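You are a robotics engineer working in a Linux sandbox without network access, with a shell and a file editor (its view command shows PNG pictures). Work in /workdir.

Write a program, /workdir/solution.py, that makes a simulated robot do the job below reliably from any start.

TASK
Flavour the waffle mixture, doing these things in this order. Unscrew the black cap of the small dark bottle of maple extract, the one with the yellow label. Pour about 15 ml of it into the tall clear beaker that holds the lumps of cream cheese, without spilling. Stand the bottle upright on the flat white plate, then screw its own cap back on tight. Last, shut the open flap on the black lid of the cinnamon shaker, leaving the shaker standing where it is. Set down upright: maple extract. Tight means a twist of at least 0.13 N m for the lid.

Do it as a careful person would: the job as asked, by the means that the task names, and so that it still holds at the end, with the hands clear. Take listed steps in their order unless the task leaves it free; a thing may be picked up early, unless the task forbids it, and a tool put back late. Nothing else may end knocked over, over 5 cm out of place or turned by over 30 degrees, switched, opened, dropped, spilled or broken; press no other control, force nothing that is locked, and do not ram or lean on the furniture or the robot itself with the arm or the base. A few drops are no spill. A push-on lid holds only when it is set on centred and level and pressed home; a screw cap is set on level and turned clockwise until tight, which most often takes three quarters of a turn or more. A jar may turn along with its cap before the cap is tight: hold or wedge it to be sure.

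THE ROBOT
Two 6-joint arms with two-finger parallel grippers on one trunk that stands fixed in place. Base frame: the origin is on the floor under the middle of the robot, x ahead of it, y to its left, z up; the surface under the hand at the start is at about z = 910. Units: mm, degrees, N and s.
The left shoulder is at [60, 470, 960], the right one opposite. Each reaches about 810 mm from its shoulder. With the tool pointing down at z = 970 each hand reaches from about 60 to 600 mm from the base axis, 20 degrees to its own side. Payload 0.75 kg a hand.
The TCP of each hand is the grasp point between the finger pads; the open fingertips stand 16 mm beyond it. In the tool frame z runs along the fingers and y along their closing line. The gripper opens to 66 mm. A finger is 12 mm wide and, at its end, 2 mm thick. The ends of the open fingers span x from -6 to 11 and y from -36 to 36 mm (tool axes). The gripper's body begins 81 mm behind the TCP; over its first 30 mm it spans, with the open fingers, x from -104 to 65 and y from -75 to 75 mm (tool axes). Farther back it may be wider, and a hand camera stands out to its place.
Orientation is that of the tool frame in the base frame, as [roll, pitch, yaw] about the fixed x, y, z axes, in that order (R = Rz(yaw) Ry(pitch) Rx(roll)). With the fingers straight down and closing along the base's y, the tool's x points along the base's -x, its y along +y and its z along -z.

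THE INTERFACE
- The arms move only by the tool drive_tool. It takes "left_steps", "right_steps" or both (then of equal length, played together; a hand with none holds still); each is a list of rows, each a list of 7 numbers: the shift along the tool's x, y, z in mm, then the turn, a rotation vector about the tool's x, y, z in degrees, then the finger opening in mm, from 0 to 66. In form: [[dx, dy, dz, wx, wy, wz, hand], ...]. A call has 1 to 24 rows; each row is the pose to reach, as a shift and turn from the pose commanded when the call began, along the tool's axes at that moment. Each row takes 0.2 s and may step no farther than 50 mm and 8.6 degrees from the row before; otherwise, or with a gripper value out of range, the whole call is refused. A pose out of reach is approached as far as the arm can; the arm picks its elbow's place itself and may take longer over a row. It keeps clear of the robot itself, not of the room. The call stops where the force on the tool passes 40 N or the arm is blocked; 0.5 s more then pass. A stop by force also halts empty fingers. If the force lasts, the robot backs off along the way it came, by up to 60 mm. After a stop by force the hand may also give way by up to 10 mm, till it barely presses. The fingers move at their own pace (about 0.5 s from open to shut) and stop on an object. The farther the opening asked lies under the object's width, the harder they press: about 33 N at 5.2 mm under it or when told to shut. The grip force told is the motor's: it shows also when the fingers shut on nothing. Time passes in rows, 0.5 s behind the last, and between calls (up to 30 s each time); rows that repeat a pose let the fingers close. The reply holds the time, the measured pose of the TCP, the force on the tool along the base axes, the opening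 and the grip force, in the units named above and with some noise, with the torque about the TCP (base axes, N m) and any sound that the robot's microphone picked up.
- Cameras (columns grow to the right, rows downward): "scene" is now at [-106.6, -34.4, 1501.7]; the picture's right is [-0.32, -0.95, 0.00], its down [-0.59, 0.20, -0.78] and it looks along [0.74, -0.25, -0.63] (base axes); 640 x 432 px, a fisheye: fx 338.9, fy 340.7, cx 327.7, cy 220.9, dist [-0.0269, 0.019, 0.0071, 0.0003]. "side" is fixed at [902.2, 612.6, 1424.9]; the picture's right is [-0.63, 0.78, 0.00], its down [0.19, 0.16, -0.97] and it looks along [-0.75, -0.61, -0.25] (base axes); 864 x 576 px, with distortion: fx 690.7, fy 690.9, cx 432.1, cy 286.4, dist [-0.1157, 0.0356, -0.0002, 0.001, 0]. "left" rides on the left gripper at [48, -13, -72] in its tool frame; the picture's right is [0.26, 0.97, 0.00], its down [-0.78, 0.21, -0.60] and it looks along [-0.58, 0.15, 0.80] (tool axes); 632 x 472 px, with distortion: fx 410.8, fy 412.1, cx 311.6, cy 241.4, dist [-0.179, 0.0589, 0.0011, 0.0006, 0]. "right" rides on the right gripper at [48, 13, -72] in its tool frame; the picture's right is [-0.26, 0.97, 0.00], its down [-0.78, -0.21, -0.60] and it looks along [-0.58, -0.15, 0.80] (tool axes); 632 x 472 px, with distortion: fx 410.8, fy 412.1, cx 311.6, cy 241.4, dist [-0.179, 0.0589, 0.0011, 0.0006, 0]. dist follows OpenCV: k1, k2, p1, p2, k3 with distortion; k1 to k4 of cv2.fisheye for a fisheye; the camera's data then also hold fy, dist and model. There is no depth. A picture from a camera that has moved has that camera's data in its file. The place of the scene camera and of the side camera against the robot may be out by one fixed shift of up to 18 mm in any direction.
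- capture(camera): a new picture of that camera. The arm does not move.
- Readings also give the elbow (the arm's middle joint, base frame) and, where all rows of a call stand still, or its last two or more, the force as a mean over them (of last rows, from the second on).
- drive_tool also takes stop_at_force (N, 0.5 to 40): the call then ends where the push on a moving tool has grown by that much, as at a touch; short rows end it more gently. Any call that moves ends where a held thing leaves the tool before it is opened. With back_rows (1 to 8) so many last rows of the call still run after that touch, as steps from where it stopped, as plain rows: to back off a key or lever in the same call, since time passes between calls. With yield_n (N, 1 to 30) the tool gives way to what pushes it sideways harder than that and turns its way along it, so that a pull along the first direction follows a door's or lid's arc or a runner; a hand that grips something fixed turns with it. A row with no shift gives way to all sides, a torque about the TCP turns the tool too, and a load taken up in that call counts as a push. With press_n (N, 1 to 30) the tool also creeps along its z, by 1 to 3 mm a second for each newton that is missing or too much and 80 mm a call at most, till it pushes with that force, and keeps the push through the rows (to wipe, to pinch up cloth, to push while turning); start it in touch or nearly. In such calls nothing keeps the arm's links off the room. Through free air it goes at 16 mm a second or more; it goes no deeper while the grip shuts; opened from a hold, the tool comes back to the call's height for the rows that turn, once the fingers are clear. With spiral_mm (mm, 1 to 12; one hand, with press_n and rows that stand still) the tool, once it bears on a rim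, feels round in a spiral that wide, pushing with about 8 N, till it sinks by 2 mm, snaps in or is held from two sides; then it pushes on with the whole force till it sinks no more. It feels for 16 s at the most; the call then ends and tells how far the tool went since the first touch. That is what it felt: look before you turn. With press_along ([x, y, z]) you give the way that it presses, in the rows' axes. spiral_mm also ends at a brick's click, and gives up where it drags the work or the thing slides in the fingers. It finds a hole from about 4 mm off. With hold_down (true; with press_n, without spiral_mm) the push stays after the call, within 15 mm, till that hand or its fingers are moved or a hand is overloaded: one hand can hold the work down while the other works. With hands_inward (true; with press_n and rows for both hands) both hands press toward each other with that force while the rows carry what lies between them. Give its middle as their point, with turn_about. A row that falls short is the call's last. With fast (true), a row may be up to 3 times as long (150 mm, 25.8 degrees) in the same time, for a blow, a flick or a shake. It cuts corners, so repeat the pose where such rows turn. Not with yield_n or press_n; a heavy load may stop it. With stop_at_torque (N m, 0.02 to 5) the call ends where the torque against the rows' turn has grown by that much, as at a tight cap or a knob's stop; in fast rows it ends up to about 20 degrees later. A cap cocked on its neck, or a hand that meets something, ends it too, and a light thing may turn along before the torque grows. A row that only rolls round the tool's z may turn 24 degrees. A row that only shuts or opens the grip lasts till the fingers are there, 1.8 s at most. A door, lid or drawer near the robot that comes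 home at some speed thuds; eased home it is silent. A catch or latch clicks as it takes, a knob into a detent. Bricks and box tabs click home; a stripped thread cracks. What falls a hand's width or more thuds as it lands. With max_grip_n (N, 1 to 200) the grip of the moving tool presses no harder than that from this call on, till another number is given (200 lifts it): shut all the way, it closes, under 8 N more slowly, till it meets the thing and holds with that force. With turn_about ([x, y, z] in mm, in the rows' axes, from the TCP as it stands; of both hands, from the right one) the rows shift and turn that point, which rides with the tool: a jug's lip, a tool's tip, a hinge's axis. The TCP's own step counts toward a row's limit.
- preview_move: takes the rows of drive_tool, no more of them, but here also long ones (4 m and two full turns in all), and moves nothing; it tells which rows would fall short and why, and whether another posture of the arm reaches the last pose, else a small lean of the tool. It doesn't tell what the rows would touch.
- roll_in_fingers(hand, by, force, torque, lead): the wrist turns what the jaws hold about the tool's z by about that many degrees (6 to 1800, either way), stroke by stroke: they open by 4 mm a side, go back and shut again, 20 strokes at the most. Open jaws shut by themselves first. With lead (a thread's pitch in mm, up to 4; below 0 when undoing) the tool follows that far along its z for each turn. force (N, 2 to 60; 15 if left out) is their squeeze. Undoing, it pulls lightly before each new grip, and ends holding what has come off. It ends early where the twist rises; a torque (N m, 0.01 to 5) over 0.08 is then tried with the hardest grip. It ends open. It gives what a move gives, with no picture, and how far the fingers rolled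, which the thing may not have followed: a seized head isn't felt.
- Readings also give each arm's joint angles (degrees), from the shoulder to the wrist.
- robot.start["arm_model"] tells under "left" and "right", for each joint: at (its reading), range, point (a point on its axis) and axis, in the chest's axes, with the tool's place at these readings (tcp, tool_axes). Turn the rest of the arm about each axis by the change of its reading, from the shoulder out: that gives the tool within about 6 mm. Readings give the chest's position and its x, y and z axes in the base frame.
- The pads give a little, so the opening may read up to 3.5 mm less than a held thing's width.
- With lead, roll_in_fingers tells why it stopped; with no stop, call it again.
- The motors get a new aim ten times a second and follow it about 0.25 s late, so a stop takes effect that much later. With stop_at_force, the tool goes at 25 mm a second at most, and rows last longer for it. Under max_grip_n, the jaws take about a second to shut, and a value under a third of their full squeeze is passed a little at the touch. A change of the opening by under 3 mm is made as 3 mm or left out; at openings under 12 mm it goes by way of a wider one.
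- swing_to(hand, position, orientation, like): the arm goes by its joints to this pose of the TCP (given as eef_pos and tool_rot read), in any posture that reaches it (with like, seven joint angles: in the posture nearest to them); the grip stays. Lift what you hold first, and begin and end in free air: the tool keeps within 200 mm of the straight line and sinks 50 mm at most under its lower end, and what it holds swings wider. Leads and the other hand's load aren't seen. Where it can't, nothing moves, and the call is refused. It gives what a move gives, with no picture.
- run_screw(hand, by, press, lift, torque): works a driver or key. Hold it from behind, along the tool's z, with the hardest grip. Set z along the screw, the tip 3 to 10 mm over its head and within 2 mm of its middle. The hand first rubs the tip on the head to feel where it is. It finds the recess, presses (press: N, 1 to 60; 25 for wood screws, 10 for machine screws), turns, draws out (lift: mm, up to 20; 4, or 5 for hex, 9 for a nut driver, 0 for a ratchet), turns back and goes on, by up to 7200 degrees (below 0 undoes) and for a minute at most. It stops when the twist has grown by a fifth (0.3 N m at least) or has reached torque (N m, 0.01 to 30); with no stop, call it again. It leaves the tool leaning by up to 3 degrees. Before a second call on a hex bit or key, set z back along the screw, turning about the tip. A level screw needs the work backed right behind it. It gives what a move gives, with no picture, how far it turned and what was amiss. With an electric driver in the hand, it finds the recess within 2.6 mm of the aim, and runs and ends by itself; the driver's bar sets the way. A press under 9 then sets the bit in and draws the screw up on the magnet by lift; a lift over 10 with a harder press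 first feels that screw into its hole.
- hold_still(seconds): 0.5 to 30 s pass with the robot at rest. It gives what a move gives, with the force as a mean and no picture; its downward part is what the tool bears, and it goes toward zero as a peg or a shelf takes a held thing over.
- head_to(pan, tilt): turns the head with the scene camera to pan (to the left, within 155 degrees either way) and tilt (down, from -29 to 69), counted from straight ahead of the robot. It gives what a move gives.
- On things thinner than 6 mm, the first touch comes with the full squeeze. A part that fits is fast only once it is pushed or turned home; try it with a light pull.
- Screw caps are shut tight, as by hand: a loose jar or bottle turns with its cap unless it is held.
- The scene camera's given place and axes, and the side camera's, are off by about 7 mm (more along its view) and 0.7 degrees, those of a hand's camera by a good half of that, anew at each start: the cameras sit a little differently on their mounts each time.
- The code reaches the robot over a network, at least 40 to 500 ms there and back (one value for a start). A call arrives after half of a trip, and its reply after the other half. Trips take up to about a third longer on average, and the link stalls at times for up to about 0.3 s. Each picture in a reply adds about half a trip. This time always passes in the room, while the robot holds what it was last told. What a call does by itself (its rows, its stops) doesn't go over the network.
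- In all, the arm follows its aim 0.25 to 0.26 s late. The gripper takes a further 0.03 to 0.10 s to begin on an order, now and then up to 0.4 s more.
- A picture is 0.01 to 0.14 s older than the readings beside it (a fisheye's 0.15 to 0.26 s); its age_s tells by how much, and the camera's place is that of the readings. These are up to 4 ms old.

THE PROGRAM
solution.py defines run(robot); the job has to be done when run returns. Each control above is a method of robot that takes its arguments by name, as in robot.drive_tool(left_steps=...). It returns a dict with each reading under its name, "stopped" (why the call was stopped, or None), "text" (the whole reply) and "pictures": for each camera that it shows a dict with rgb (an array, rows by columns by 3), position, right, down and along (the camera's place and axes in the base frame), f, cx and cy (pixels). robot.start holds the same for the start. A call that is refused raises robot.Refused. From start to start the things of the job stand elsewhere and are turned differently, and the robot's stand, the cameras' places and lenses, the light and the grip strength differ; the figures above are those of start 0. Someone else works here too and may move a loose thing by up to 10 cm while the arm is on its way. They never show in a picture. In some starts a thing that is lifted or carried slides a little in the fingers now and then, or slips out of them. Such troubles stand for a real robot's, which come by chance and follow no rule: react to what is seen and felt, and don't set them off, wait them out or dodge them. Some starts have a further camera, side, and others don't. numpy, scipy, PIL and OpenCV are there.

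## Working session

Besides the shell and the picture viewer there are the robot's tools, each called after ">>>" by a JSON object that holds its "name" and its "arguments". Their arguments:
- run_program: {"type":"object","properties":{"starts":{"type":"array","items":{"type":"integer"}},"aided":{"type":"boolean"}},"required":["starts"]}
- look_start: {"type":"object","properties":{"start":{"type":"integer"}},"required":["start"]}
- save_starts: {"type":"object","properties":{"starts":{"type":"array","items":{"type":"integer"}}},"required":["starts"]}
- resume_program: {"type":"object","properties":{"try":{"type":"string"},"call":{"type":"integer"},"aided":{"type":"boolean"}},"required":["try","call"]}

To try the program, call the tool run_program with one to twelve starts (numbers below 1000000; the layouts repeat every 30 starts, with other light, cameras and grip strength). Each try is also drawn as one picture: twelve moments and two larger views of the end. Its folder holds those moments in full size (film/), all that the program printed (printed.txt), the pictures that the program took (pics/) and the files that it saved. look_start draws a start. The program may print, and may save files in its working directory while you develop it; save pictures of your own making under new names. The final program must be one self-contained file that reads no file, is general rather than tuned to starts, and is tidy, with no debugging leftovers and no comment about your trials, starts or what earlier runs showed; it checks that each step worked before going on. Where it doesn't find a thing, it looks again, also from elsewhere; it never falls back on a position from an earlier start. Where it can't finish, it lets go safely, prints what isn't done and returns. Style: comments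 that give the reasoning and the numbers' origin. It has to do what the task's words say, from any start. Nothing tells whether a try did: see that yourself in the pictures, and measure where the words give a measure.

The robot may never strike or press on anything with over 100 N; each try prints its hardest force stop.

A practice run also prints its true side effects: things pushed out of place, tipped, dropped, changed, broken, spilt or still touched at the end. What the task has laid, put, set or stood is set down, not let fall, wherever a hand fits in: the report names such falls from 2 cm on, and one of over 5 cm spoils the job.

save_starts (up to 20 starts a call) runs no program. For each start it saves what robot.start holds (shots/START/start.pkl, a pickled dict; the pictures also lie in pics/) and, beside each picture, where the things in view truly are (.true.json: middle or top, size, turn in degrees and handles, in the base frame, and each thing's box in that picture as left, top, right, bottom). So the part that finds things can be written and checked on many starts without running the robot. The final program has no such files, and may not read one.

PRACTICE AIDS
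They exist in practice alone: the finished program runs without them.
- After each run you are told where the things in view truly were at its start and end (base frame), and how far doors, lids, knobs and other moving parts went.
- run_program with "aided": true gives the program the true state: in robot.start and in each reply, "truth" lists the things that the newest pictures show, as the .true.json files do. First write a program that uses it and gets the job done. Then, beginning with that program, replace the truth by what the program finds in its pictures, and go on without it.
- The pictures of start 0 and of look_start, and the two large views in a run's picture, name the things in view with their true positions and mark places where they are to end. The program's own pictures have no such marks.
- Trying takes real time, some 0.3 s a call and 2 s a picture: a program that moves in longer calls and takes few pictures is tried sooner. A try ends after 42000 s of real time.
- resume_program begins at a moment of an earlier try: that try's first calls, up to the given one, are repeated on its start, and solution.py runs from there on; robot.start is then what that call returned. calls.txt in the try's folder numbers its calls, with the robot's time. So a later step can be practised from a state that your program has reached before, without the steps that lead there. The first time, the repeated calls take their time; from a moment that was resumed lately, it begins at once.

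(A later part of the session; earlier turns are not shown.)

```bash
cd /workdir && cat dev/hooks.py dev/x4.py dev/x3.py dev/sum.py
```

```text
# ======== development harness
import pickle, base64, time as _time, traceback
np.set_printoptions(precision=1,suppress=True,linewidth=200)
_LOG=open('log.txt','w'); _print=print
def print(*a,**k): _print(*a,file=_LOG,flush=True)
DEV=dict(n=0,truth={},pic=None)
_call=Link.call
def _c(self,name,**kw):
    r=_call(self,name,**kw); DEV['n']+=1
    if 'clock' in r: DEV['t']=r['clock']
    for t in r.get('truth',[]) or []: DEV['truth'][t['name']]=t
    if r.get('stopped'): print('   STOP',DEV['n'],r['stopped'])
    for l in r['text'].split('\n'):
        if (name!='capture' or 'heard' in l) and not l.startswith(('left_','right_','clock','chest','head ','stops so far','stopped in')) and l.strip() and 'joints allow' not in l: print('    >',DEV['n'],l[:200])
    if name=='capture': DEV['pic']=(DEV['n'],kw['camera'])
    if 'clock' in r: CALLS.append((DEV['n'],name,{k:v for k,v in r.items() if k not in('pictures','text','truth')}))
    return r
CALLS=[]
Link.call=_c
SHAPES={id(v):k for k,v in list(globals().items()) if isinstance(v,Shape)}
FINDS=[]
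_find=View.find
def _f(self,shape,centre,reach,*a,**k):
    f=_find(self,shape,centre,reach,*a,**k)
    FINDS.append((DEV['pic'],SHAPES.get(id(shape)),np.array(centre),f.foot,f.axis,f.score))
    if DEV['pic'][1]!='scene' or VERBOSE: print('   find',DEV['pic'],SHAPES.get(id(shape)),'%.2f'%f.score,f.foot,'d',f.foot-centre,'lean',f.axis[:2]*57.3)
    return f
View.find=_f
_al=Arm.look
def _al2(self):
    v=_al(self); LOOKS.append(dict(n=DEV['n'],side=self.side,pos=np.array(v.camera['position']),eye=v.eye,vaxes=v.axes,tcp=self.tcp,axes=self.axes,gap=self.gap,truth=dict(DEV['truth']))); return v
LOOKS=[]
Arm.look=_al2
def tru(*names):
    T=DEV['truth']; out=[]
    for n in names or ('maple extract bottle','lid'):
        if n in T: out.append('%s %s y%s t%s'%(n[:6],T[n]['centre'],T[n].get('yaw'),T[n].get('tilt')))
    if 'lid' in T and 'maple extract bottle' in T: out.append('rel %d'%((T['lid']['yaw']-T['maple extract bottle']['yaw']+180)%360-180))
    return ' | '.join(out)
def show(a,tag=''): print('  ',tag,DEV['n'],a.side,a.tcp,'q',a.joints,'lead',a.order-a.joints,'gap',a.gap,'F',a.read('force'),'T',a.read('wrist_torque')[2])
_sf=Arm.set_fingers
def _s(self,o): _sf(self,o); show(self,'fingers %d'%o)
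Arm.set_fingers=_s
_bd=Arm.bear_down
def _b(self,f,roll=0.):
    r=_bd(self,f,roll)
    if WATCH: self.link.look('scene')
    print('   bear',DEV['n'],f,'F',self.read('force'),'T',self.read('wrist_torque')[2],self.tcp,'q6 %.0f'%self.joints[5],'lean',self.axes[:2,2]*57.3,tru('maple extract bottle') if WATCH else ''); return r
Arm.bear_down=_b
_lo=Arm.lower
def _l(self,*a,**k):
    t=self.tcp
    if WATCH: self.link.look('scene'); print('      before',tru())
    r=_lo(self,*a,**k)
    if WATCH: self.link.look('scene')
    print('   lower',DEV['n'],r,t,'by',self.tcp-t,tru() if WATCH else ''); return r
Arm.lower=_l
def freeze(job):
    def enc(v):
        if isinstance(v,Arm): return ('@arm',v.side)
        if isinstance(v,Found): return ('@found',v.foot,v.axis,v.score)
        if isinstance(v,dict): return {enc(k):enc(x) for k,x in v.items()}
        return v
    return dict(job={k:enc(v) for k,v in job.__dict__.items() if k not in('link','left','right')},
        arms={a.side:{k:enc(v) for k,v in a.__dict__.items() if k!='link'} for a in (job.left,job.right)},last={k:v for k,v in job.link.last.items() if k not in('pictures','truth')},n=DEV['n'])
def thaw(robot,st):
    job=Job.__new__(Job); job.link=Link(robot)
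    if 'clock' not in robot.start: job.link.last=st['last']
    def dec(v):
        if isinstance(v,tuple) and len(v) and isinstance(v[0],str) and v[0]=='@arm': return getattr(job,v[1])
        if isinstance(v,tuple) and len(v) and isinstance(v[0],str) and v[0]=='@found': return Found(*v[1:])
        if isinstance(v,dict): return {dec(k):dec(x) for k,x in v.items()}
        return v
    for s,d in st['arms'].items():
        a=Arm.__new__(Arm); a.__dict__.update({k:dec(v) for k,v in d.items()}); a.link=job.link; setattr(job,s,a)
    job.__dict__.update({k:dec(v) for k,v in st['job'].items()}); DEV['n']=st['n']
    return job
def run(robot):
    job=thaw(robot,pickle.loads(base64.b64decode(STATE))) if STATE else Job(robot)
    try:
        for name in PLAN:
            t=_time.time()
            (getattr(job,name) if hasattr(job,name) else lambda: globals()[name](job))()
            print('==',name,'call',DEV['n'],'t',DEV.get('t'),'real %d'%(_time.time()-t),tru())
            pickle.dump(freeze(job),open('state_%s.pkl'%name,'wb'))
    except Exception:
        print("FAIL",name,[(f.name,f.lineno) for f in traceback.extract_tb(__import__("sys").exc_info()[2])][1:],traceback.format_exc().split("\n")[-2]); _print(traceback.format_exc()[-80:]); show(job.left); show(job.right)
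        for c in ('scene','left','right'): job.link.look(c)
    pickle.dump((CALLS,FINDS),open('log.pkl','wb')); pickle.dump(LOOKS,open('looks.pkl','wb'))
def finish(job):
    job.withdraw(45); job.see_bottle(CAPPED,Found(job.stood,UP,1.0),True); job.go_home(job.right,job.bottle_in_way())
def capshot(job):
    a=job.right; v=a.look(); b=a.in_room(job.hanging); f=a.in_hand(v.find(CAP,b.foot-4*UP,5,lean=3,rise=10)); print('cap in hand',f.foot,f.axis*57.3,'believed',job.hanging.foot,tru())
def t(job): job.link.look('scene'); print(tru()); show(job.right)
def prep(job):
    job.link.call("head_to", pan=HEAD[0], tilt=HEAD[1]); job.link.call("hold_still", seconds=0.5); job.survey(*THINGS)
_ll=Job.look_at_lid
def _ll2(self):
    r=_ll(self); print('   lid',r[0],'forward %.0f'%bearing(r[1]),'pitch %.0f'%math.degrees(math.asin(-r[2][2,2])),[(k,t['centre']) for k,t in DEV['truth'].items() if 'flap' in k or 'shaker cap' in k]); return r
Job.look_at_lid=_ll2
def relook(job): job.look_at_lid()

_hc=Job.hang_cap
def _hc2(self,b): _hc(self,b); print('   hang_cap %.1f'%b)
Job.hang_cap=_hc2
_hb=Job.hand_back
def _hb2(self): _hb(self); print('   handed back',DEV['n'],DEV['t'],self.right.tcp,tru())
Job.hand_back=_hb2
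_tip=Job.tip
def _tip2(self,d): t=_time.time(); _tip(self,d); print('   tip',DEV['n'],'t',DEV['t'],'tilt %.1f'%self.tilt(),'real %d'%(_time.time()-t),tru('maple extract bottle'))
Job.tip=_tip2
_at=View.at
def _at2(self,im,P):
    r=_at(self,im,P)
    if P.shape==(96,131,3):
        if 'empty' not in DEV or DEV['empty'][0] is not P: DEV['empty']=(P,r)
        else:
            e=DEV['empty'][1]; b=.25*(r<.55*e).sum(0)[np.isfinite(e).all(0)]; print('      band',DEV['n'],np.percentile(b,[10,25,50,75]),'mean %.1f'%b.mean(),'seen %.2f'%np.isfinite(e).all(0).mean())
    return r
View.at=_at2

_sd=Job.set_down
def _sd2(self,*a):
    r=_sd(self,*a); print('   stood',r); return r
Job.set_down=_sd2
_co=Job.centre_on
def _co2(self,shape,b,grip,standing=False):
    n=DEV['n']; t=self.right.tcp; r=_co(self,shape,b,grip,standing); s=self.right.in_hand(r)
    print('   centred',SHAPES[id(shape)],'calls',DEV['n']-n,'moved',self.right.tcp-t,'miss',s.point(grip),'lean',s.axis[:2]*57.3,'sc %.2f'%r.score); return r
Job.centre_on=_co2
_fm=Job.find_mouth
def _fm2(self):
    s=self.stood; r=_fm(self); DEV['mouth']=r; print('   mouth moved',(self.stood-s)@self.down(s,UNWOUND)); return r
Job.find_mouth=_fm2
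_cd=Job.cap_depth
def _cd2(self):
    r=_cd(self); print('   seen_depth %.1f'%r); return r
Job.cap_depth=_cd2
_sc=Job.set_cap_on
def _sc2(self):
    _sc(self); print('   seated depth %.1f'%(self.right.tcp[2]-self.stood[2]-79)); print('   mouth err',((self.right.tcp-DEV['mouth'])@self.right.axes)[:2])
Job.set_cap_on=_sc2

def trace(job):
    c=Link.call
    def _t(self,name,**kw):
        r=c(self,name,**kw)
        if 'clock' in r: print('    ~',DEV['n'],'L',job.left.tcp,job.left.axes[:,0]*57.3,'R',job.right.tcp,job.right.gap,tru('maple extract bottle'))
        return r
    Link.call=_t
    s=Arm.set_fingers
    def _s(self,o):
        if o==0: self.link.look('right'); self.link.look('left')
        s(self,o)
    Arm.set_fingers=_s

_lal=Job.look_at_load
def _lal2(self):
    r=_lal(self); print('   load slid %.1f'%r,self.hanging.foot,self.hanging.axis*57.3,tru('maple extract bottle')); return r
Job.look_at_load=_lal2
_cg=Job.choose_grasp
def _cg2(self,*a):
    t=_time.process_time(); r=_cg(self,*a); print('   way',r,'cpu %.1f'%(_time.process_time()-t),'bias',self.bias); return r
Job.choose_grasp=_cg2
def lineup(job):
    left=job.left
    job.held=left.in_hand(left.look().find(LABELLED,left.tcp+left.axes[:,0]*BODY_GRIP,10,-left.axes[:,0],lean=5))
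    v,b=job.line_up(); job.beaker=b; print(tru('mixing beaker','maple extract bottle')); show(left); show(job.right)
def x3(job):
    left,right=job.left,job.right
    v=right.look(); b=job.beaker; print('ref',DEV['n'])
    H=np.arange(10,100,.25); P=np.array([ring(34,h,np.arange(-65,66,1.)) for h in H])@v.frame(b.foot,b.axis)+b.foot
    ref=v.at(v.light,P)
    def meas(tag):
        v=right.look(); d=v.at(v.light,P)<.55*ref; th=d[H<34].sum(0)*.25
        print(tag,DEV['n'],'t',DEV['t'],'tilt %.1f'%job.tilt(),'specks %.3f'%d.mean(),np.percentile(th,[10,25,50,75]),'%.1f'%th.mean())
        return d.mean(),np.percentile(th,10)
    q=left.order; left.drive(q+left.rolled(17),turn=20); after=0
    for k in range(60):
        s,p=meas('step')
        after+=p>3 or after>0
        if after>AFTER: break
        left.drive(left.order+left.rolled(3 if s<.003 else 1.2),rest=2)
    left.drive(q,turn=40); meas('up'); job.link.call('hold_still',seconds=3); meas('settled'); print(tru())
def dump(job):
    left=job.left
    job.go_home(job.right)
    if left.tcp[0]>250:
        pass
        left.travel(left.needed(left.forward(job.station[left])[0]+UP*110,left.forward(job.station[left])[1],WRIST_UP),[CLUTTER,*job.tall_things()])
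    left.drive(left.order+left.rolled(160),turn=40); job.link.call('hold_still',seconds=8)
AFTER=2
# short summary of runs: sum.py first last
import sys,glob,re
A=[a for a in sys.argv if a!='-c']
for n in range(int(A[1]),int(A[-1])+1):
  for run in sorted(glob.glob(f'/workdir/runs/{n:03d}_start*')):
    try: L=open(run+'/log.txt').read().split('\n')
    except Exception: print(run,'no log'); continue
    out=[]
    for l in L:
        if 'STOP' in l or 'FAIL' in l or ('>' in l[:6] and 'stopped' not in l): out.append(l.strip()[:150])
        elif 'load slid' in l: out.append('slid'+l.split()[2])
        elif l.startswith('   way'): out.append(l[7:l.index(')')+1].replace(' ',''))
        elif 'mouth err' in l: out.append(l.strip())
        elif 'centred' in l and '-c' in sys.argv: out.append('\n'+l.strip())
        elif 'stood' in l: out.append('stood %.1f'%float(l.replace(']','').split()[-1]))
        elif 'seen_depth' in l: out.append('sd'+l.split()[-1])
        elif 'seated' in l: out.append('true'+l.split()[-1])
        elif 'hang_cap' in l: out.append('hc'+l.split()[-1])
    low={}
    for l in L:
        m=re.match(r"\s+find \(\d+, '(\w+)'\) (\w+) ([\d.]+)",l)
        if m: low[m[2]]=min(low.get(m[2],9),float(m[3]))
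    i=[k for k,l in enumerate(L) if l.startswith('== pick_cap')]; j=[k for k,l in enumerate(L) if l.startswith('== set_cap_on')]
    land=sum('lower' in l for l in L[i[0]:j[0]]) if i and j else None
    last=[l for l in L if l.startswith('==')]
    print(run.split('/')[-1],'|',' | '.join(out),'| landings',land,'| low',low,'|',last[-1][:40] if last else '')
```

```bash
cd /workdir && python3 dev/sum.py 46; grep -h "bear" runs/046_start46/log.txt | cut -c1-150 | head -60
```

```text
046_start0 | (75,0,0,45.0) | (75,0,0,45.0) | (75,0,0,45.0) | slid-1.5 | stood 910.6 | (90,0,0,45.0) | (90,0,0,45.0) | (90,0,0,45.0) | slid12.6 | (90,0,0,45.0) | (90,0,0,45.0) | slid-4.2 | slid-0.5 | hc16.0 | stood 910.0 | slid-2.6 | stood 918.9 | hc15.9 | sd16.0 | sd14.3 | hc14.2 | true16.2 | mouth err [ 0.8 -0.2] | landings 1 | low {'CAPPED': 0.35, 'LABELLED': 0.55, 'UNCAPPED': 0.31, 'PLATE_RIM': 0.65, 'CAP': 0.75, 'CAP_TOP': 0.35} | == finish call 291 t 420.0 real 5 maple 
046_start12 | (50,45,0,45.0) | (50,45,0,45.0) | (50,45,0,45.0) | slid-0.1 | stood 908.3 | (90,0,0,45.0) | (90,0,0,45.0) | slid-3.4 | slid-1.6 | hc16.0 | stood 911.0 | slid-2.3 | stood 917.5 | hc15.8 | sd17.5 | sd17.5 | hc15.8 | true12.5 | mouth err [ 2.3 -0.6] | landings 1 | low {'CAPPED': 0.41, 'LABELLED': 0.35, 'UNCAPPED': 0.42, 'PLATE_RIM': 0.78, 'CAP': 0.76, 'CAP_TOP': 0.2} | == finish call 235 t 387.7 real 5 maple 
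046_start16 | (75,0,0,45.0) | (75,0,0,45.0) | slid1.1 | stood 908.7 | (90,0,0,45.0) | (90,0,0,45.0) | slid-0.8 | slid-1.8 | hc16.0 | stood 910.0 | slid-5.3 | stood 920.8 | hc16.1 | sd19.6 | sd19.6 | hc16.1 | true17.9 | mouth err [ 0.2 -0.2] | landings 1 | low {'CAPPED': 0.41, 'LABELLED': 0.61, 'UNCAPPED': 0.37, 'PLATE_RIM': 0.79, 'CAP': 0.76, 'CAP_TOP': 0.2} | == finish call 254 t 332.9 real 6 maple 
046_start19 | (50,0,0,45.0) | (50,0,0,45.0) | (50,0,0,45.0) | slid-1.6 | stood 912.1 | (90,0,0,45.0) | (90,0,0,45.0) | (90,0,0,45.0) | slid-3.3 | slid-1.3 | hc16.0 | stood 910.1 | slid-2.2 | stood 918.8 | hc16.9 | sd18.1 | sd18.4 | hc17.1 | true16.9 | mouth err [-0.  -0.6] | STOP 273 stopped in row 6 (right hand): the force on the tool passed its limit at 40 N (the readings are from after the stop); the commanded pose is n | landings 2 | low {'CAPPED': 0.38, 'LABELLED': 0.64, 'UNCAPPED': 0.33, 'PLATE_RIM': 0.71, 'CAP': 0.73, 'CAP_TOP': 0.52} | == finish call 281 t 451.7 real 5 maple 
046_start46 | (75,0,0,45.0) | (75,0,0,45.0) | (75,0,0,45.0) | slid0.0 | stood 909.3 | (90,0,0,45.0) | (90,0,0,45.0) | slid1.1 | slid-4.9 | hc16.0 | stood 911.3 | slid-6.2 | stood 935.5 | hc16.1 | sd14.2 | sd14.2 | hc16.1 | true13.9 | mouth err [4.6 0.1] | STOP 272 stopped in row 6 (right hand): the force on the tool passed its limit at 40 N (the readings are from after the stop); the commanded pose is n | landings 3 | low {'CAPPED': 0.35, 'LABELLED': 0.6, 'UNCAPPED': 0.32, 'PLATE_RIM': 0.63, 'CAP': 0.76, 'CAP_TOP': 0.19} | == finish call 279 t 401.8 real 5 maple 
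046_start7 | (90,0,0,45.0) | (90,0,0,45.0) | slid-4.1 | slid0.0 | hc16.0 | stood 910.7 | slid-4.4 | stood 921.5 | hc16.1 | sd15.5 | sd16.0 | hc16.6 | sd16.8 | hc17.4 | true14.0 | mouth err [ 2.1 -1.3] | landings 9 | low {'CAPPED': 0.31, 'LABELLED': 0.39, 'UNCAPPED': 0.17, 'PLATE_RIM': 0.73, 'CAP': 0.73, 'CAP_TOP': 0.29} | == finish call 305 t 370.2 real 3 maple 
046_start8 | (50,-30,0,45.0) | (50,-30,0,45.0) | (50,-30,0,45.0) | STOP 19 stopped in row 6 (right hand): the held thing left the tool; the commanded pose is now the measured one | (50,-30,0,45.0) | (50,-30,0,45.0) | slid0.1 | stood 907.5 | (90,0,0,45.0) | (90,0,0,45.0) | (90,0,0,45.0) | slid-2.8 | slid5.5 | hc16.0 | stood 925.1 | slid-3.5 | stood 925.2 | hc15.9 | sd19.1 | sd18.4 | hc15.2 | true14.5 | mouth err [ 0.8 -0.8] | landings 2 | low {'CAPPED': 0.42, 'LABELLED': 0.61, 'UNCAPPED': 0.45, 'PLATE_RIM': 0.82, 'CAP': 0.75, 'CAP_TOP': 0.48} | == finish call 247 t 360.7 real 6 maple 
   bear 248 12 F [4.1, 3.4, 12.4] T -0.05 [ 400.7 -215.4 1009.1] q6 -165 lean [0.2 0.5] 
   bear 249 12 F [4.0, 3.6, 14.2] T -0.03 [ 400.7 -215.4 1009.1] q6 -165 lean [0.2 0.5] 
   bear 250 12 F [-5.9, -4.2, 4.6] T 0.01 [ 400.7 -215.3 1009.1] q6 -165 lean [0.2 0.5] 
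   bear 251 12 F [7.3, 6.1, 17.8] T -0.06 [ 400.7 -215.3 1009.1] q6 -165 lean [0.2 0.5] 
   bear 252 12 F [3.1, 0.9, 10.6] T 0.0 [ 400.9 -216.1 1009. ] q6 -126 lean [0.2 0.3] 
   bear 253 12 F [-5.3, -4.3, 4.4] T 0.03 [ 400.7 -216.7 1008.6] q6 -86 lean [-0.   0.2] 
   bear 254 12 F [4.2, 2.3, 17.8] T 0.0 [ 400.4 -216.5 1007.8] q6 -45 lean [-0.2  0.3] 
   bear 255 12 F [0.2, -0.3, 10.2] T 0.01 [ 399.5 -215.5 1007.4] q6 -6 lean [-0.2  0.4] 
   bear 256 12 F [0.6, 0.3, 11.0] T 0.07 [ 399.  -214.7 1006.7] q6 35 lean [-0.3  0.3] 
   bear 257 12 F [-0.1, 0.3, 10.7] T 0.04 [ 399.4 -214.3 1006.2] q6 74 lean [-0.2  0.5] 
   bear 258 12 F [-3.0, -1.8, 8.6] T 0.05 [ 399.1 -213.9 1006.4] q6 114 lean [-0.3  0.4] 
   bear 259 12 F [4.7, 4.7, 17.5] T 0.14 [ 399.3 -214.4 1006.3] q6 154 lean [-0.3  0.3] 
   bear 260 12 F [0.7, -0.3, 9.7] T 0.08 [ 399.6 -214.5 1006.3] q6 164 lean [-0.2  0.3] 
   bear 266 32.0 F [-0.7, -0.9, 6.7] T -0.04 [ 402.4 -216.4 1006.4] q6 -165 lean [ 0.4 -0. ] 
   bear 267 32.0 F [-4.6, -2.4, 10.8] T 0.0 [ 402.4 -216.5 1006.2] q6 -165 lean [ 0.3 -0. ] 
   bear 268 32.0 F [7.3, 6.0, 24.8] T -0.07 [ 402.4 -216.6 1006.2] q6 -165 lean [ 0.3 -0. ] 
   bear 269 32.0 F [9.6, 8.1, 33.7] T -0.04 [ 402.5 -216.6 1006.1] q6 -165 lean [ 0.4 -0. ] 
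   bear 270 32.0 F [4.9, 3.1, 26.7] T 0.22 [ 402.  -216.5 1005.9] q6 -126 lean [0.2 0. ] 
   bear 271 32.0 F [2.4, -0.5, 26.9] T 0.23 [ 401.7 -216.6 1005.4] q6 -86 lean [ 0.2 -0.1] 
   bear 272 32.0 F [0.1, 0.6, 3.3] T -0.06 [ 401.  -216.5 1004.4] q6 -47 lean [ 0.1 -0.1] 
   bear 273 32.0 F [-3.8, -2.8, 4.2] T 0.1 [ 400.3 -217.2 1004.5] q6 -8 lean [-0.1 -0.1] 
   bear 274 32.0 F [3.8, 3.9, 15.8] T 0.1 [ 398.7 -215.3 1004.3] q6 32 lean [-0.3  0. ] 
```

```bash
cd /workdir && cat runs/046_start46/log.txt | cut -c1-200 | head -130
```

```text
   way (75, 0, 0, 45.0) cpu 1.0 bias [0. 0. 0.]
   find (7, 'right') CAPPED 0.68 [460.4 -54.7 908.3] d [ 7.5  7.2 -1.7] lean [-1.9  2.2]
   way (75, 0, 0, 45.0) cpu 1.2 bias [-3.5 19.7  0. ]
   find (10, 'right') CAPPED 0.67 [448.9 -41.3 908.5] d [-0.6  0.7 -1.5] lean [ 0.1 -0.2]
   way (75, 0, 0, 45.0) cpu 1.0 bias [-3.8 20.   0. ]
   find (12, 'right') CAPPED 0.61 [450.6 -42.3 909.3] d [1.1 0.  0.8] lean [-0.9 -0.4]
   find (16, 'right') CAPPED 0.58 [447.9 -43.6 908.3] d [1.5 0.6 0.2] lean [-0.3 -0.2]
   fingers 0 17 right [442.9 -47.3 949.4] q [48.  35.5 59.5 -0.4 70.9  0.2] lead [-0.  -0.2  0.2  0.5  0.  -0.1] gap 38.6 F [9.3, 9.6, 10.2] T 0.0
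   find (21, 'right') LABELLED 0.64 [427.5 -63.2 998.3] d [-0.8  0.5 10. ] lean [-0.8 -1.2]
   load slid 0.0 [ 5.8  0.2 41.4] [-13.4  -0.4 -55.7] maple  [437.0, -70.0, 1046.0] y-75.0 t1 | rel 0
   lower 38 True [ 434.8 -491.9  982.7] by [  0.9   0.2 -31.9] 
   fingers 66 39 right [ 433.2 -491.3  947.6] q [ -3.   -1.7 115.2  -0.7  52.6   0.9] lead [ 0.   0.3  0.2  0.1  0.  -0.1] gap 65.6 F [-2.4, 0.4, 3.1] T 0.08
   stood [ 440.9 -492.1  909.3]
   way (90, 0, 0, 45.0) cpu 0.0 bias [-6.7 17.7  0. ]
   find (44, 'right') CAPPED 0.57 [ 438.3 -488.8  908.7] d [ 4.6  6.3 -1.3] lean [ 1.  -0.3]
   way (90, 0, 0, 45.0) cpu 0.1 bias [ 4.3 22.3  0. ]
   find (46, 'right') CAPPED 0.54 [ 444.  -492.   911.1] d [-0.5 -1.4  1.7] lean [-0.3 -0.1]
   find (48, 'right') CAPPED 0.58 [ 442.7 -492.8  911.2] d [-0.  -0.5  0.2] lean [-0.4  0.1]
   fingers 0 49 right [ 441.6 -492.5  954.6] q [ -3.4   7.8 100.6   0.1  72.3  -0.2] lead [-0.1  0.1  0.5  0.1 -0.2  0.1] gap 38.6 F [-2.1, 1.2, 4.7] T -0.02
   find (52, 'right') LABELLED 0.60 [ 441.2 -493.4 1003.1] d [0.4 0.2 9. ] lean [-0.6  0.2]
   load slid 1.1 [-0.4  0.  44.4] [  0.6   0.  -57.3] maple  [444.0, -502.0, 1049.0] y-127.0 t1 | rel 0
   find (55, 'right') LABELLED 0.82 [109.7 -41.9 995.7] d [-1.2  1.  14.9] lean [-1.2  0.6]
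   load slid -4.9 [ 0.7  0.7 39.5] [  0.8  -0.2 -57.3] maple  [118.0, -43.0, 1037.0] y-134.0 t1 | rel 0
== fetch_bottle call 55 t 93.3 real 169 maple  [118.0, -43.0, 1037.0] y-134.0 t1 | lid [117.0, -43.0, 1077.0] y-134.0 t1 | rel 0
   find (58, 'left') LABELLED 0.68 [129.  -44.4 997.8] d [19.2 -2.5  2.1] lean [2.9 1.5]
   find (62, 'left') LABELLED 0.70 [127.8 -42.3 998.8] d [-1.1  2.2  1. ] lean [3.  1.2]
   find (66, 'left') LABELLED 0.64 [125.  -41.6 998. ] d [-2.8  0.6 -0.8] lean [3.1 1.4]
   fingers 0 68 left [ 125.8  -41.  1020.4] q [ 81.6  11.7 127.3  -3.6 -50.5   5.7] lead [ 0.  -1.4  0.  -0.1 -0.3  0.1] gap 35.6 F [2.2, -10.7, -0.9] T 0.0
== hand_to_left call 68 t 117.4 real 45 maple  [117.0, -41.0, 1037.0] y-134.0 t1 | lid [116.0, -41.0, 1077.0] y-134.0 t1 | rel 0
   fingers 66 69 right [ 108.5  -39.1 1035.2] q [83.8 15.  74.9 -0.4 90.6 90.2] lead [-0.2 -0.3 -0.5  0.5  0.1  0. ] gap 65.9 F [0.3, -7.5, -2.9] T 0.0
   find (72, 'right') CAPPED 0.35 [110.3 -39.1 989.3] d [ 2.2 -0.3 -6.2] lean [-0.9  0.1]
   find (81, 'right') CAPPED 0.37 [109.6 -38.5 989.3] d [-0.7  0.7  0. ] lean [-1.   0.1]
   centred CAPPED calls 10 moved [  3.7  -0.4 -13.9] miss [-0.   0.2 -0.9] lean [0.1 0.2] sc 0.37
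   fingers 0 82 right [ 108.4  -38.1 1077.8] q [ 84.2  15.6  65.8  -1.1  98.6 163.9] lead [-0.3 -0.  -0.7  0.6 -0.  -0.2] gap 21.3 F [-1.5, -12.6, -0.3] T 0.0
   hang_cap 16.0
== unscrew call 85 t 143.8 real 48 maple  [115.0, -39.0, 1035.0] y-134.0 t1 | lid [115.0, -39.0, 1102.0] y-165.0 t2 | rel -31
   lower 103 True [ 438.9 -490.3  956.9] by [  0.5  -0.3 -29.6] 
   fingers 66 104 right [ 440.  -479.   927.2] q [ -2.3   8.3 105.5   2.   65.4   0.2] lead [-1.   0.7  0.5 -1.4  0.   0.1] gap 64.5 F [-0.8, 9.5, 9.8] T -0.05
   stood [ 439.6 -490.4  911.3]
== park_cap call 105 t 173.3 real 55 maple  [115.0, -39.0, 1037.0] y-134.0 t1 | lid [442.0, -499.0, 919.0] y-58.0 t0 | rel 76
   find (113, 'right') UNCAPPED 0.49 [107.8 -38.7 981.7] d [-0.2 -1.2 -4.4] lean [-0.8  0.3]
   find (120, 'right') UNCAPPED 0.49 [108.1 -37.5 982.1] d [0.2 1.2 0.4] lean [-0.7  0.1]
   find (127, 'right') UNCAPPED 0.54 [108.  -37.4 981.5] d [-0.   0.1 -0.6] lean [-0.6 -0. ]
   find (134, 'right') UNCAPPED 0.51 [108.2 -37.6 980.9] d [ 0.2 -0.2 -0.6] lean [-0.7  0. ]
   centred UNCAPPED calls 22 moved [  0.2  -1.2 -12.4] miss [-0.7 -0.7 -0.4] lean [0.5 0.7] sc 0.51
   fingers 0 137 right [ 109.   -37.4 1026.3] q [ 84.2  14.8  76.9  -1.4  88.  -89.8] lead [-0.4 -1.8 -0.5  0.7 -0.1 -0.2] gap 38.1 F [1.0, 15.9, 3.3] T -0.09
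   fingers 66 138 left [ 123.4  -38.7 1011.9] q [ 81.8  12.  128.1  -3.8 -50.4   5.9] lead [ 0.  -0.6 -0.2  0.3 -0.3 -0.4] gap 65.6 F [0.0, -1.3, 3.2] T 0.0
   find (142, 'right') LABELLED 0.81 [109.8 -38.9 987.8] d [ 1.  -0.6 16.2] lean [0.9 0.1]
   load slid -6.2 [-0.5  1.  39.2] [  2.3  -0.6 -57.3] maple  [115.0, -39.0, 1029.0] y-134.0 t1 | rel 76
   handed back 142 228.4 [ 109.4  -38.1 1027. ] maple  [115.0, -39.0, 1029.0] y-134.0 t1 | lid [442.0, -499.0, 919.0] y-58.0 t0 | rel 76
   find (145, 'right') PLATE_RIM 0.63 [ 393.4 -219.3  912.3] d [-5.5 -4.4  2.3] lean [-0.1  0.1]
   lower 153 True [ 398.1 -219.2  987.4] by [ -2.3  -0.4 -12.7] 
   fingers 66 154 right [ 395.7 -219.7  974.7] q [37.  13.7 88.4 -0.7 79.   0.7] lead [-0.1 -1.5  0.   0.4 -0.1 -0.1] gap 65.9 F [11.6, 9.5, 1.2] T -0.01
   stood [ 395.4 -219.3  935.5]
   find (158, 'right') UNCAPPED 0.34 [ 396.7 -219.1  914.5] d [  1.3   0.2 -21. ] lean [0.7 0.4]
   find (166, 'right') UNCAPPED 0.46 [ 400.8 -217.4  915.1] d [-0.1 -0.4  0.6] lean [0.1 0.5]
   centred UNCAPPED calls 9 moved [  7.2   5.3 -26.6] miss [-0.3 -0.6 -1.7] lean [-0.2  0. ] sc 0.46
== stand_on_plate call 167 t 261.5 real 145 maple  [403.0, -225.0, 962.0] y88.0 t0 | lid [442.0, -499.0, 919.0] y-58.0 t0 | rel -146
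   find (170, 'right') CAP 0.79 [ 444.5 -489.1  909. ] d [ 5.   1.3 -1. ] lean [ 0.2 -0.1]
   find (172, 'right') CAP 0.76 [ 444.  -489.8  910.3] d [-0.5 -0.7  1.2] lean [ 0. -0.]
   fingers 0 175 right [ 443.9 -490.2  925.9] q [ -3.    9.9 103.6  -0.   66.9  -0.3] lead [-0.   0.   0.3 -0.2  0.   0.1] gap 21.3 F [7.9, -0.9, 8.8] T -0.04
   fingers 33 176 right [ 444.  -487.5  926.1] q [ -2.7   9.8 103.6   0.2  66.8  -0.3] lead [-0.3  0.1  0.2 -0.4  0.1  0.1] gap 32.9 F [8.6, 2.3, 8.3] T -0.05
   fingers 0 178 right [ 442.6 -492.2  926.4] q [ -3.2   9.8 103.6  -0.3  67.2 -90.4] lead [ 0.2  0.1  0.3  0.1 -0.3  0.2] gap 21.3 F [-3.6, -1.5, 4.6] T -0.02
   hang_cap 16.1
   find (179, 'right') CAP_TOP 0.69 [ 442.1 -492.8  913.3] d [-0.4 -0.5  7. ] lean [ 0.6 -0.2]
   seen_depth 14.2
== pick_cap call 181 t 283.5 real 25 maple  [403.0, -225.0, 962.0] y88.0 t0 | lid [441.0, -498.0, 987.0] y-58.0 t1 | rel -146
   find (183, 'right') UNCAPPED 0.32 [ 402.3 -215.1  915.1] d [ 1.  -0.2 -0. ] lean [-0. -0.]
   find (184, 'right') CAP_TOP 0.19 [ 400.2 -216.6 1017.8] d [ -0.7  -0.4 -11.7] lean [0.  0.1]
   seen_depth 14.2
   hang_cap 16.1
   mouth moved [0.8 0.6 0. ]
   lower 196 True [ 402.4 -215.4 1025.7] by [ 0.3  0.3 -3.2] 
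   lower 213 True [ 400.  -216.2 1028.7] by [ 2.2  1.4 -6. ] 
   lower 229 True [ 403.5 -214.3 1026.9] by [  2.6   0.6 -16.1] 
   fingers 66 230 right [ 406.6 -213.4 1008. ] q [  36.6   16.1   78.5   -0.1   87.7 -165.2] lead [-0.   0.   0.2  0.2 -0.1  0.3] gap 65.9 F [-6.5, -5.8, 0.1] T 0.05
   seated depth 13.9
   mouth err [4.6 0.1]
== set_cap_on call 230 t 333.2 real 74 maple  [404.0, -227.0, 962.0] y88.0 t0 | lid [404.0, -227.0, 1005.0] y57.0 t0 | rel -31
   find (232, 'right') CAPPED 0.44 [ 403.8 -216.9  919.5] d [ 1.5 -1.8  4.4] lean [-0.1  0.5]
   find (239, 'right') CAPPED 0.45 [ 402.7 -214.2  919.6] d [-0.4  0.1  0.1] lean [-0.3 -0.1]
   find (246, 'right') CAPPED 0.43 [ 401.  -214.6  919.7] d [-0.1  0.   0.1] lean [-0.1 -0.1]
   centred CAPPED calls 15 moved [-6.2 -2.   1.8] miss [ 0.2 -0.5 -0. ] lean [ 0.3 -0.4] sc 0.43
   fingers 0 247 right [ 400.6 -215.4 1009.2] q [  36.7   12.9   82.8    0.2   83.8 -165.1] lead [-0.1  0.1 -0.   0.4 -0.1  0.1] gap 21.9 F [-1.4, -1.4, 5.0] T -0.05
   bear 248 12 F [4.1, 3.4, 12.4] T -0.05 [ 400.7 -215.4 1009.1] q6 -165 lean [0.2 0.5] 
   bear 249 12 F [4.0, 3.6, 14.2] T -0.03 [ 400.7 -215.4 1009.1] q6 -165 lean [0.2 0.5] 
   bear 250 12 F [-5.9, -4.2, 4.6] T 0.01 [ 400.7 -215.3 1009.1] q6 -165 lean [0.2 0.5] 
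   bear 251 12 F [7.3, 6.1, 17.8] T -0.06 [ 400.7 -215.3 1009.1] q6 -165 lean [0.2 0.5] 
   bear 252 12 F [3.1, 0.9, 10.6] T 0.0 [ 400.9 -216.1 1009. ] q6 -126 lean [0.2 0.3] 
   bear 253 12 F [-5.3, -4.3, 4.4] T 0.03 [ 400.7 -216.7 1008.6] q6 -86 lean [-0.   0.2] 
   bear 254 12 F [4.2, 2.3, 17.8] T 0.0 [ 400.4 -216.5 1007.8] q6 -45 lean [-0.2  0.3] 
   bear 255 12 F [0.2, -0.3, 10.2] T 0.01 [ 399.5 -215.5 1007.4] q6 -6 lean [-0.2  0.4] 
   bear 256 12 F [0.6, 0.3, 11.0] T 0.07 [ 399.  -214.7 1006.7] q6 35 lean [-0.3  0.3] 
   bear 257 12 F [-0.1, 0.3, 10.7] T 0.04 [ 399.4 -214.3 1006.2] q6 74 lean [-0.2  0.5] 
   bear 258 12 F [-3.0, -1.8, 8.6] T 0.05 [ 399.1 -213.9 1006.4] q6 114 lean [-0.3  0.4] 
   bear 259 12 F [4.7, 4.7, 17.5] T 0.14 [ 399.3 -214.4 1006.3] q6 154 lean [-0.3  0.3] 
   bear 260 12 F [0.7, -0.3, 9.7] T 0.08 [ 399.6 -214.5 1006.3] q6 164 lean [-0.2  0.3] 
   fingers 66 262 right [ 400.1 -215.2 1006.5] q [ 36.8  13.2  83.    0.2  83.8 164.5] lead [-0.2 -0.2 -0.2  0.4 -0.1 -0.2] gap 65.9 F [1.9, 1.3, 3.0] T -0.01
   find (264, 'right') CAPPED 0.52 [ 398.5 -215.7  916.5] d [-2.  -0.8 -3.2] lean [ 0.5 -0.2]
   centred CAPPED calls 1 moved [ 1.8 -0.7  0. ] miss [-1.4  0.1  0. ] lean [0.3 0.1] sc 0.52
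   fingers 0 265 right [ 402.4 -216.3 1006.5] q [  36.7   13.2   82.9   -0.3   83.5 -164.9] lead [-0.1 -0.2 -0.1  0.4 -0.1 -0.1] gap 21.6 F [-8.3, -6.7, 0.3] T 0.02
   bear 266 32.0 F [-0.7, -0.9, 6.7] T -0.04 [ 402.4 -216.4 1006.4] q6 -165 lean [ 0.4 -0. ] 
   bear 267 32.0 F [-4.6, -2.4, 10.8] T 0.0 [ 402.4 -216.5 1006.2] q6 -165 lean [ 0.3 -0. ] 
   bear 268 32.0 F [7.3, 6.0, 24.8] T -0.07 [ 402.4 -216.6 1006.2] q6 -165 lean [ 0.3 -0. ] 
   bear 269 32.0 F [9.6, 8.1, 33.7] T -0.04 [ 402.5 -216.6 1006.1] q6 -165 lean [ 0.4 -0. ] 
   bear 270 32.0 F [4.9, 3.1, 26.7] T 0.22 [ 402.  -216.5 1005.9] q6 -126 lean [0.2 0. ] 
   bear 271 32.0 F [2.4, -0.5, 26.9] T 0.23 [ 401.7 -216.6 1005.4] q6 -86 lean [ 0.2 -0.1] 
   STOP 272 stopped in row 6 (right hand): the force on the tool passed its limit at 40 N (the readings are from after the stop); the commanded pose is now the measured one
   bear 272 32.0 F [0.1, 0.6, 3.3] T -0.06 [ 401.  -216.5 1004.4] q6 -47 lean [ 0.1 -0.1] 
   bear 273 32.0 F [-3.8, -2.8, 4.2] T 0.1 [ 400.3 -217.2 1004.5] q6 -8 lean [-0.1 -0.1] 
   bear 274 32.0 F [3.8, 3.9, 15.8] T 0.1 [ 398.7 -215.3 1004.3] q6 32 lean [-0.3  0. ] 
   fingers 66 276 right [ 400.1 -216.2 1004.7] q [36.6 13.2 83.3  0.2 83.6 32. ] lead [-0.1 -0.2 -0.5 -0.1 -0.2 -0.1] gap 65.9 F [-3.7, -2.2, -3.7] T -0.07
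== screw_tight call 276 t 396.0 real 86 maple  [405.0, -227.0, 962.0] y-169.0 t0 | lid [405.0, -227.0, 1002.0] y-102.0 t0 | rel 67
   find (278, 'right') CAPPED 0.42 [ 402.6 -214.5  915.2] d [ 1.4  2.4 -1.3] lean [-0.3 -0.7]
== finish call 279 t 401.8 real 5 maple  [405.0, -227.0, 962.0] y-169.0 t0 | lid [405.0, -227.0, 1002.0] y-102.0 t0 | rel 67
```

```bash
cd /workdir && cat dev/calls.py; python3 dev/calls.py 46s46 144 156; grep -n "lower\|stood\|hang_cap\|load slid\|==" runs/046_start8/log.txt | cut -c1-200; cat runs/046_start46/printed.txt | head; ls runs/046_start46 runs/046_start46/pics | head -80
```

```text
import sys,pickle,glob,numpy as np
np.set_printoptions(precision=1,suppress=True,linewidth=200)
A=sys.argv[1].split('s'); run=glob.glob(f'/workdir/runs/{int(A[0]):03d}_start'+(A[1] if len(A)>1 else '*'))[0]; a,b=int(sys.argv[2]),int(sys.argv[3]); s=sys.argv[4] if len(sys.argv)>4 else 'right'
C,F=pickle.load(open(run+'/log.pkl','rb'))
for n,name,r in C:
    if a<=n<=b: print(n,name[:5],'%.1f'%r['clock'],np.array(r[s+'_eef_pos']),np.array(r[s+'_joint angles'])[[0,1,3,4,5,6]],'F',np.array(r[s+'_force']),'T',r[s+'_wrist_torque'][2],'gap',r[s+'_finger_gap'],'g',r[s+'_grip_force'])
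146 drive 237.6 [ 405.9 -225.7  987.7] [36.9 14.  85.5 -3.6 81.4  0.8] F [17.8 12.4  2.8] T -0.04 gap 38.1 g 33.0
147 drive 238.5 [ 405.3 -226.   984.9] [36.9 13.9 86.3 -3.6 80.6  0.8] F [17.5 12.9  2.6] T -0.01 gap 38.1 g 32.9
148 drive 239.4 [ 404.8 -225.7  982.6] [37.  13.9 86.7 -3.6 80.1  0.9] F [16.2 12.   3.8] T -0.02 gap 38.1 g 33.0
149 drive 240.4 [ 404.2 -225.5  979.9] [37.1 13.8 87.3 -3.6 79.5  1. ] F [13.3  8.8  2.2] T -0.06 gap 38.1 g 33.6
150 drive 241.3 [ 404.2 -225.5  979.2] [37.1 13.8 87.4 -3.6 79.3  0.8] F [14.4 10.8  3.5] T -0.03 gap 38.1 g 33.2
151 drive 242.2 [ 404.  -225.7  977.1] [37.1 13.8 87.8 -3.6 78.8  0.8] F [13.3  9.7  3.7] T -0.05 gap 38.1 g 32.7
152 drive 243.2 [ 403.8 -225.9  975.1] [37.1 13.8 88.3 -3.6 78.3  0.8] F [13.2  9.4  3.9] T -0.01 gap 38.1 g 32.7
153 drive 244.1 [ 403.6 -226.   975. ] [37.1 13.8 88.4 -3.6 78.3  0.8] F [ 7.4  6.  -3. ] T -0.03 gap 38.1 g 33.4
154 drive 245.6 [ 403.5 -226.1  975. ] [37.1 13.7 88.4 -3.6 78.3  0.8] F [11.6  9.5  1.2] T -0.01 gap 65.9 g 0.0
155 drive 247.5 [ 402.  -225.5 1043.1] [37.3 12.  77.7 -3.6 90.4  0.3] F [-0.6 -1.1 -9.2] T 0.03 gap 65.9 g 0.1
156 drive 248.4 [ 402.5 -226.9 1037.7] [37.  11.8 79.  -3.4 89.1  0.4] F [17.7 13.2  7.4] T 0.0 gap 65.9 g 0.0
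18:   load slid 0.1 [22.8 -0.3 35.7] [-36.6  -0.5 -44.1] maple  [344.0, -11.0, 1047.0] y-97.0 t1 | rel 0
19:   lower 52 True [ 371.5 -376.8  978.9] by [  1.    1.1 -29.4] 
21:   stood [ 378.1 -373.8  907.5]
31:   load slid -2.8 [-2.2  0.2 41. ] [  1.8   0.2 -57.3] maple  [385.0, -363.0, 1047.0] y-109.0 t1 | rel 0
33:   load slid 5.5 [ 2.4  0.3 46.6] [ -2.9   0.8 -57.2] maple  [106.0, -32.0, 1032.0] y-133.0 t3 | rel 0
34:== fetch_bottle call 73 t 126.2 real 233 maple  [106.0, -32.0, 1032.0] y-133.0 t3 | lid [108.0, -32.0, 1072.0] y-133.0 t3 | rel 0
39:== hand_to_left call 83 t 145.6 real 39 maple  [105.0, -31.0, 1032.0] y-132.0 t2 | lid [107.0, -31.0, 1071.0] y-132.0 t2 | rel 0
45:   hang_cap 16.0
46:== unscrew call 98 t 168.9 real 46 maple  [106.0, -29.0, 1029.0] y-132.0 t3 | lid [108.0, -30.0, 1092.0] y-166.0 t3 | rel -34
47:   lower 111 True [ 379.5 -379.9  952.1] by [ -2.1   0.9 -11. ] 
49:   stood [ 377.5 -378.9  925.1]
50:== park_cap call 113 t 190.4 real 43 maple  [106.0, -29.0, 1029.0] y-132.0 t3 | lid [390.0, -365.0, 919.0] y-34.0 t0 | rel 98
57:   load slid -3.5 [ 3.9 -0.  40.3] [ -0.    0.8 -57.3] maple  [104.0, -29.0, 1023.0] y-133.0 t3 | rel 99
60:   lower 153 True [ 343.7 -187.9  987.9] by [ -0.1   0.4 -22.3] 
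62:   stood [ 341.1 -189.5  925.2]
66:== stand_on_plate call 162 t 259.5 real 112 maple  [342.0, -175.0, 962.0] y99.0 t0 | lid [390.0, -365.0, 919.0] y-34.0 t0 | rel -133
72:   hang_cap 15.9
75:== pick_cap call 177 t 280.0 real 25 maple  [342.0, -175.0, 962.0] y99.0 t0 | lid [387.0, -365.0, 987.0] y-35.0 t0 | rel -134
79:   hang_cap 15.2
81:   lower 190 True [ 347.9 -190.5 1028.5] by [ 1.3  2.  -2.1] 
82:   lower 204 True [ 346.6 -190.8 1029.9] by [  2.2   2.2 -15.4] 
86:== set_cap_on call 205 t 306.2 real 40 maple  [343.0, -173.0, 962.0] y99.0 t0 | lid [343.0, -173.0, 1005.0] y71.0 t0 | rel -28
117:== screw_tight call 244 t 355.1 real 79 maple  [344.0, -170.0, 962.0] y-125.0 t0 | lid [344.0, -170.0, 1002.0] y-54.0 t0 | rel 71
119:== finish call 247 t 360.7 real 6 maple  [344.0, -170.0, 962.0] y-125.0 t0 | lid [344.0, -170.0, 1002.0] y-54.0 t0 | rel 71
runs/046_start46:
calls.txt
film
film.png
log.pkl
log.txt
looks.pkl
pics
printed.txt
solution.py
state_fetch_bottle.pkl
state_finish.pkl
state_hand_to_left.pkl
state_park_cap.pkl
state_pick_cap.pkl
state_screw_tight.pkl
state_set_cap_on.pkl
state_stand_on_plate.pkl
state_unscrew.pkl

runs/046_start46/pics:
000_left.json
000_left.png
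000_right.json
000_right.png
000_scene.json
000_scene.png
000_side.json
000_side.png
003_scene.json
003_scene.png
004_scene.json
004_scene.png
007_scene.json
007_scene.png
008_right.json
008_right.png
011_scene.json
011_scene.png
012_right.json
012_right.png
015_right.json
015_right.png
020_right.json
020_right.png
026_right.json
026_right.png
029_scene.json
029_scene.png
050_scene.json
050_scene.png
052_scene.json
052_scene.png
053_right.json
053_right.png
056_right.json
056_right.png
058_right.json
058_right.png
063_right.json
063_right.png
067_right.json
067_right.png
071_left.json
071_left.png
076_left.json
076_left.png
081_left.json
081_left.png
088_right.json
088_right.png
098_right.json
098_right.png
109_scene.json
109_scene.png
136_right.json
136_right.png
144_right.json
144_right.png
151_right.json
```

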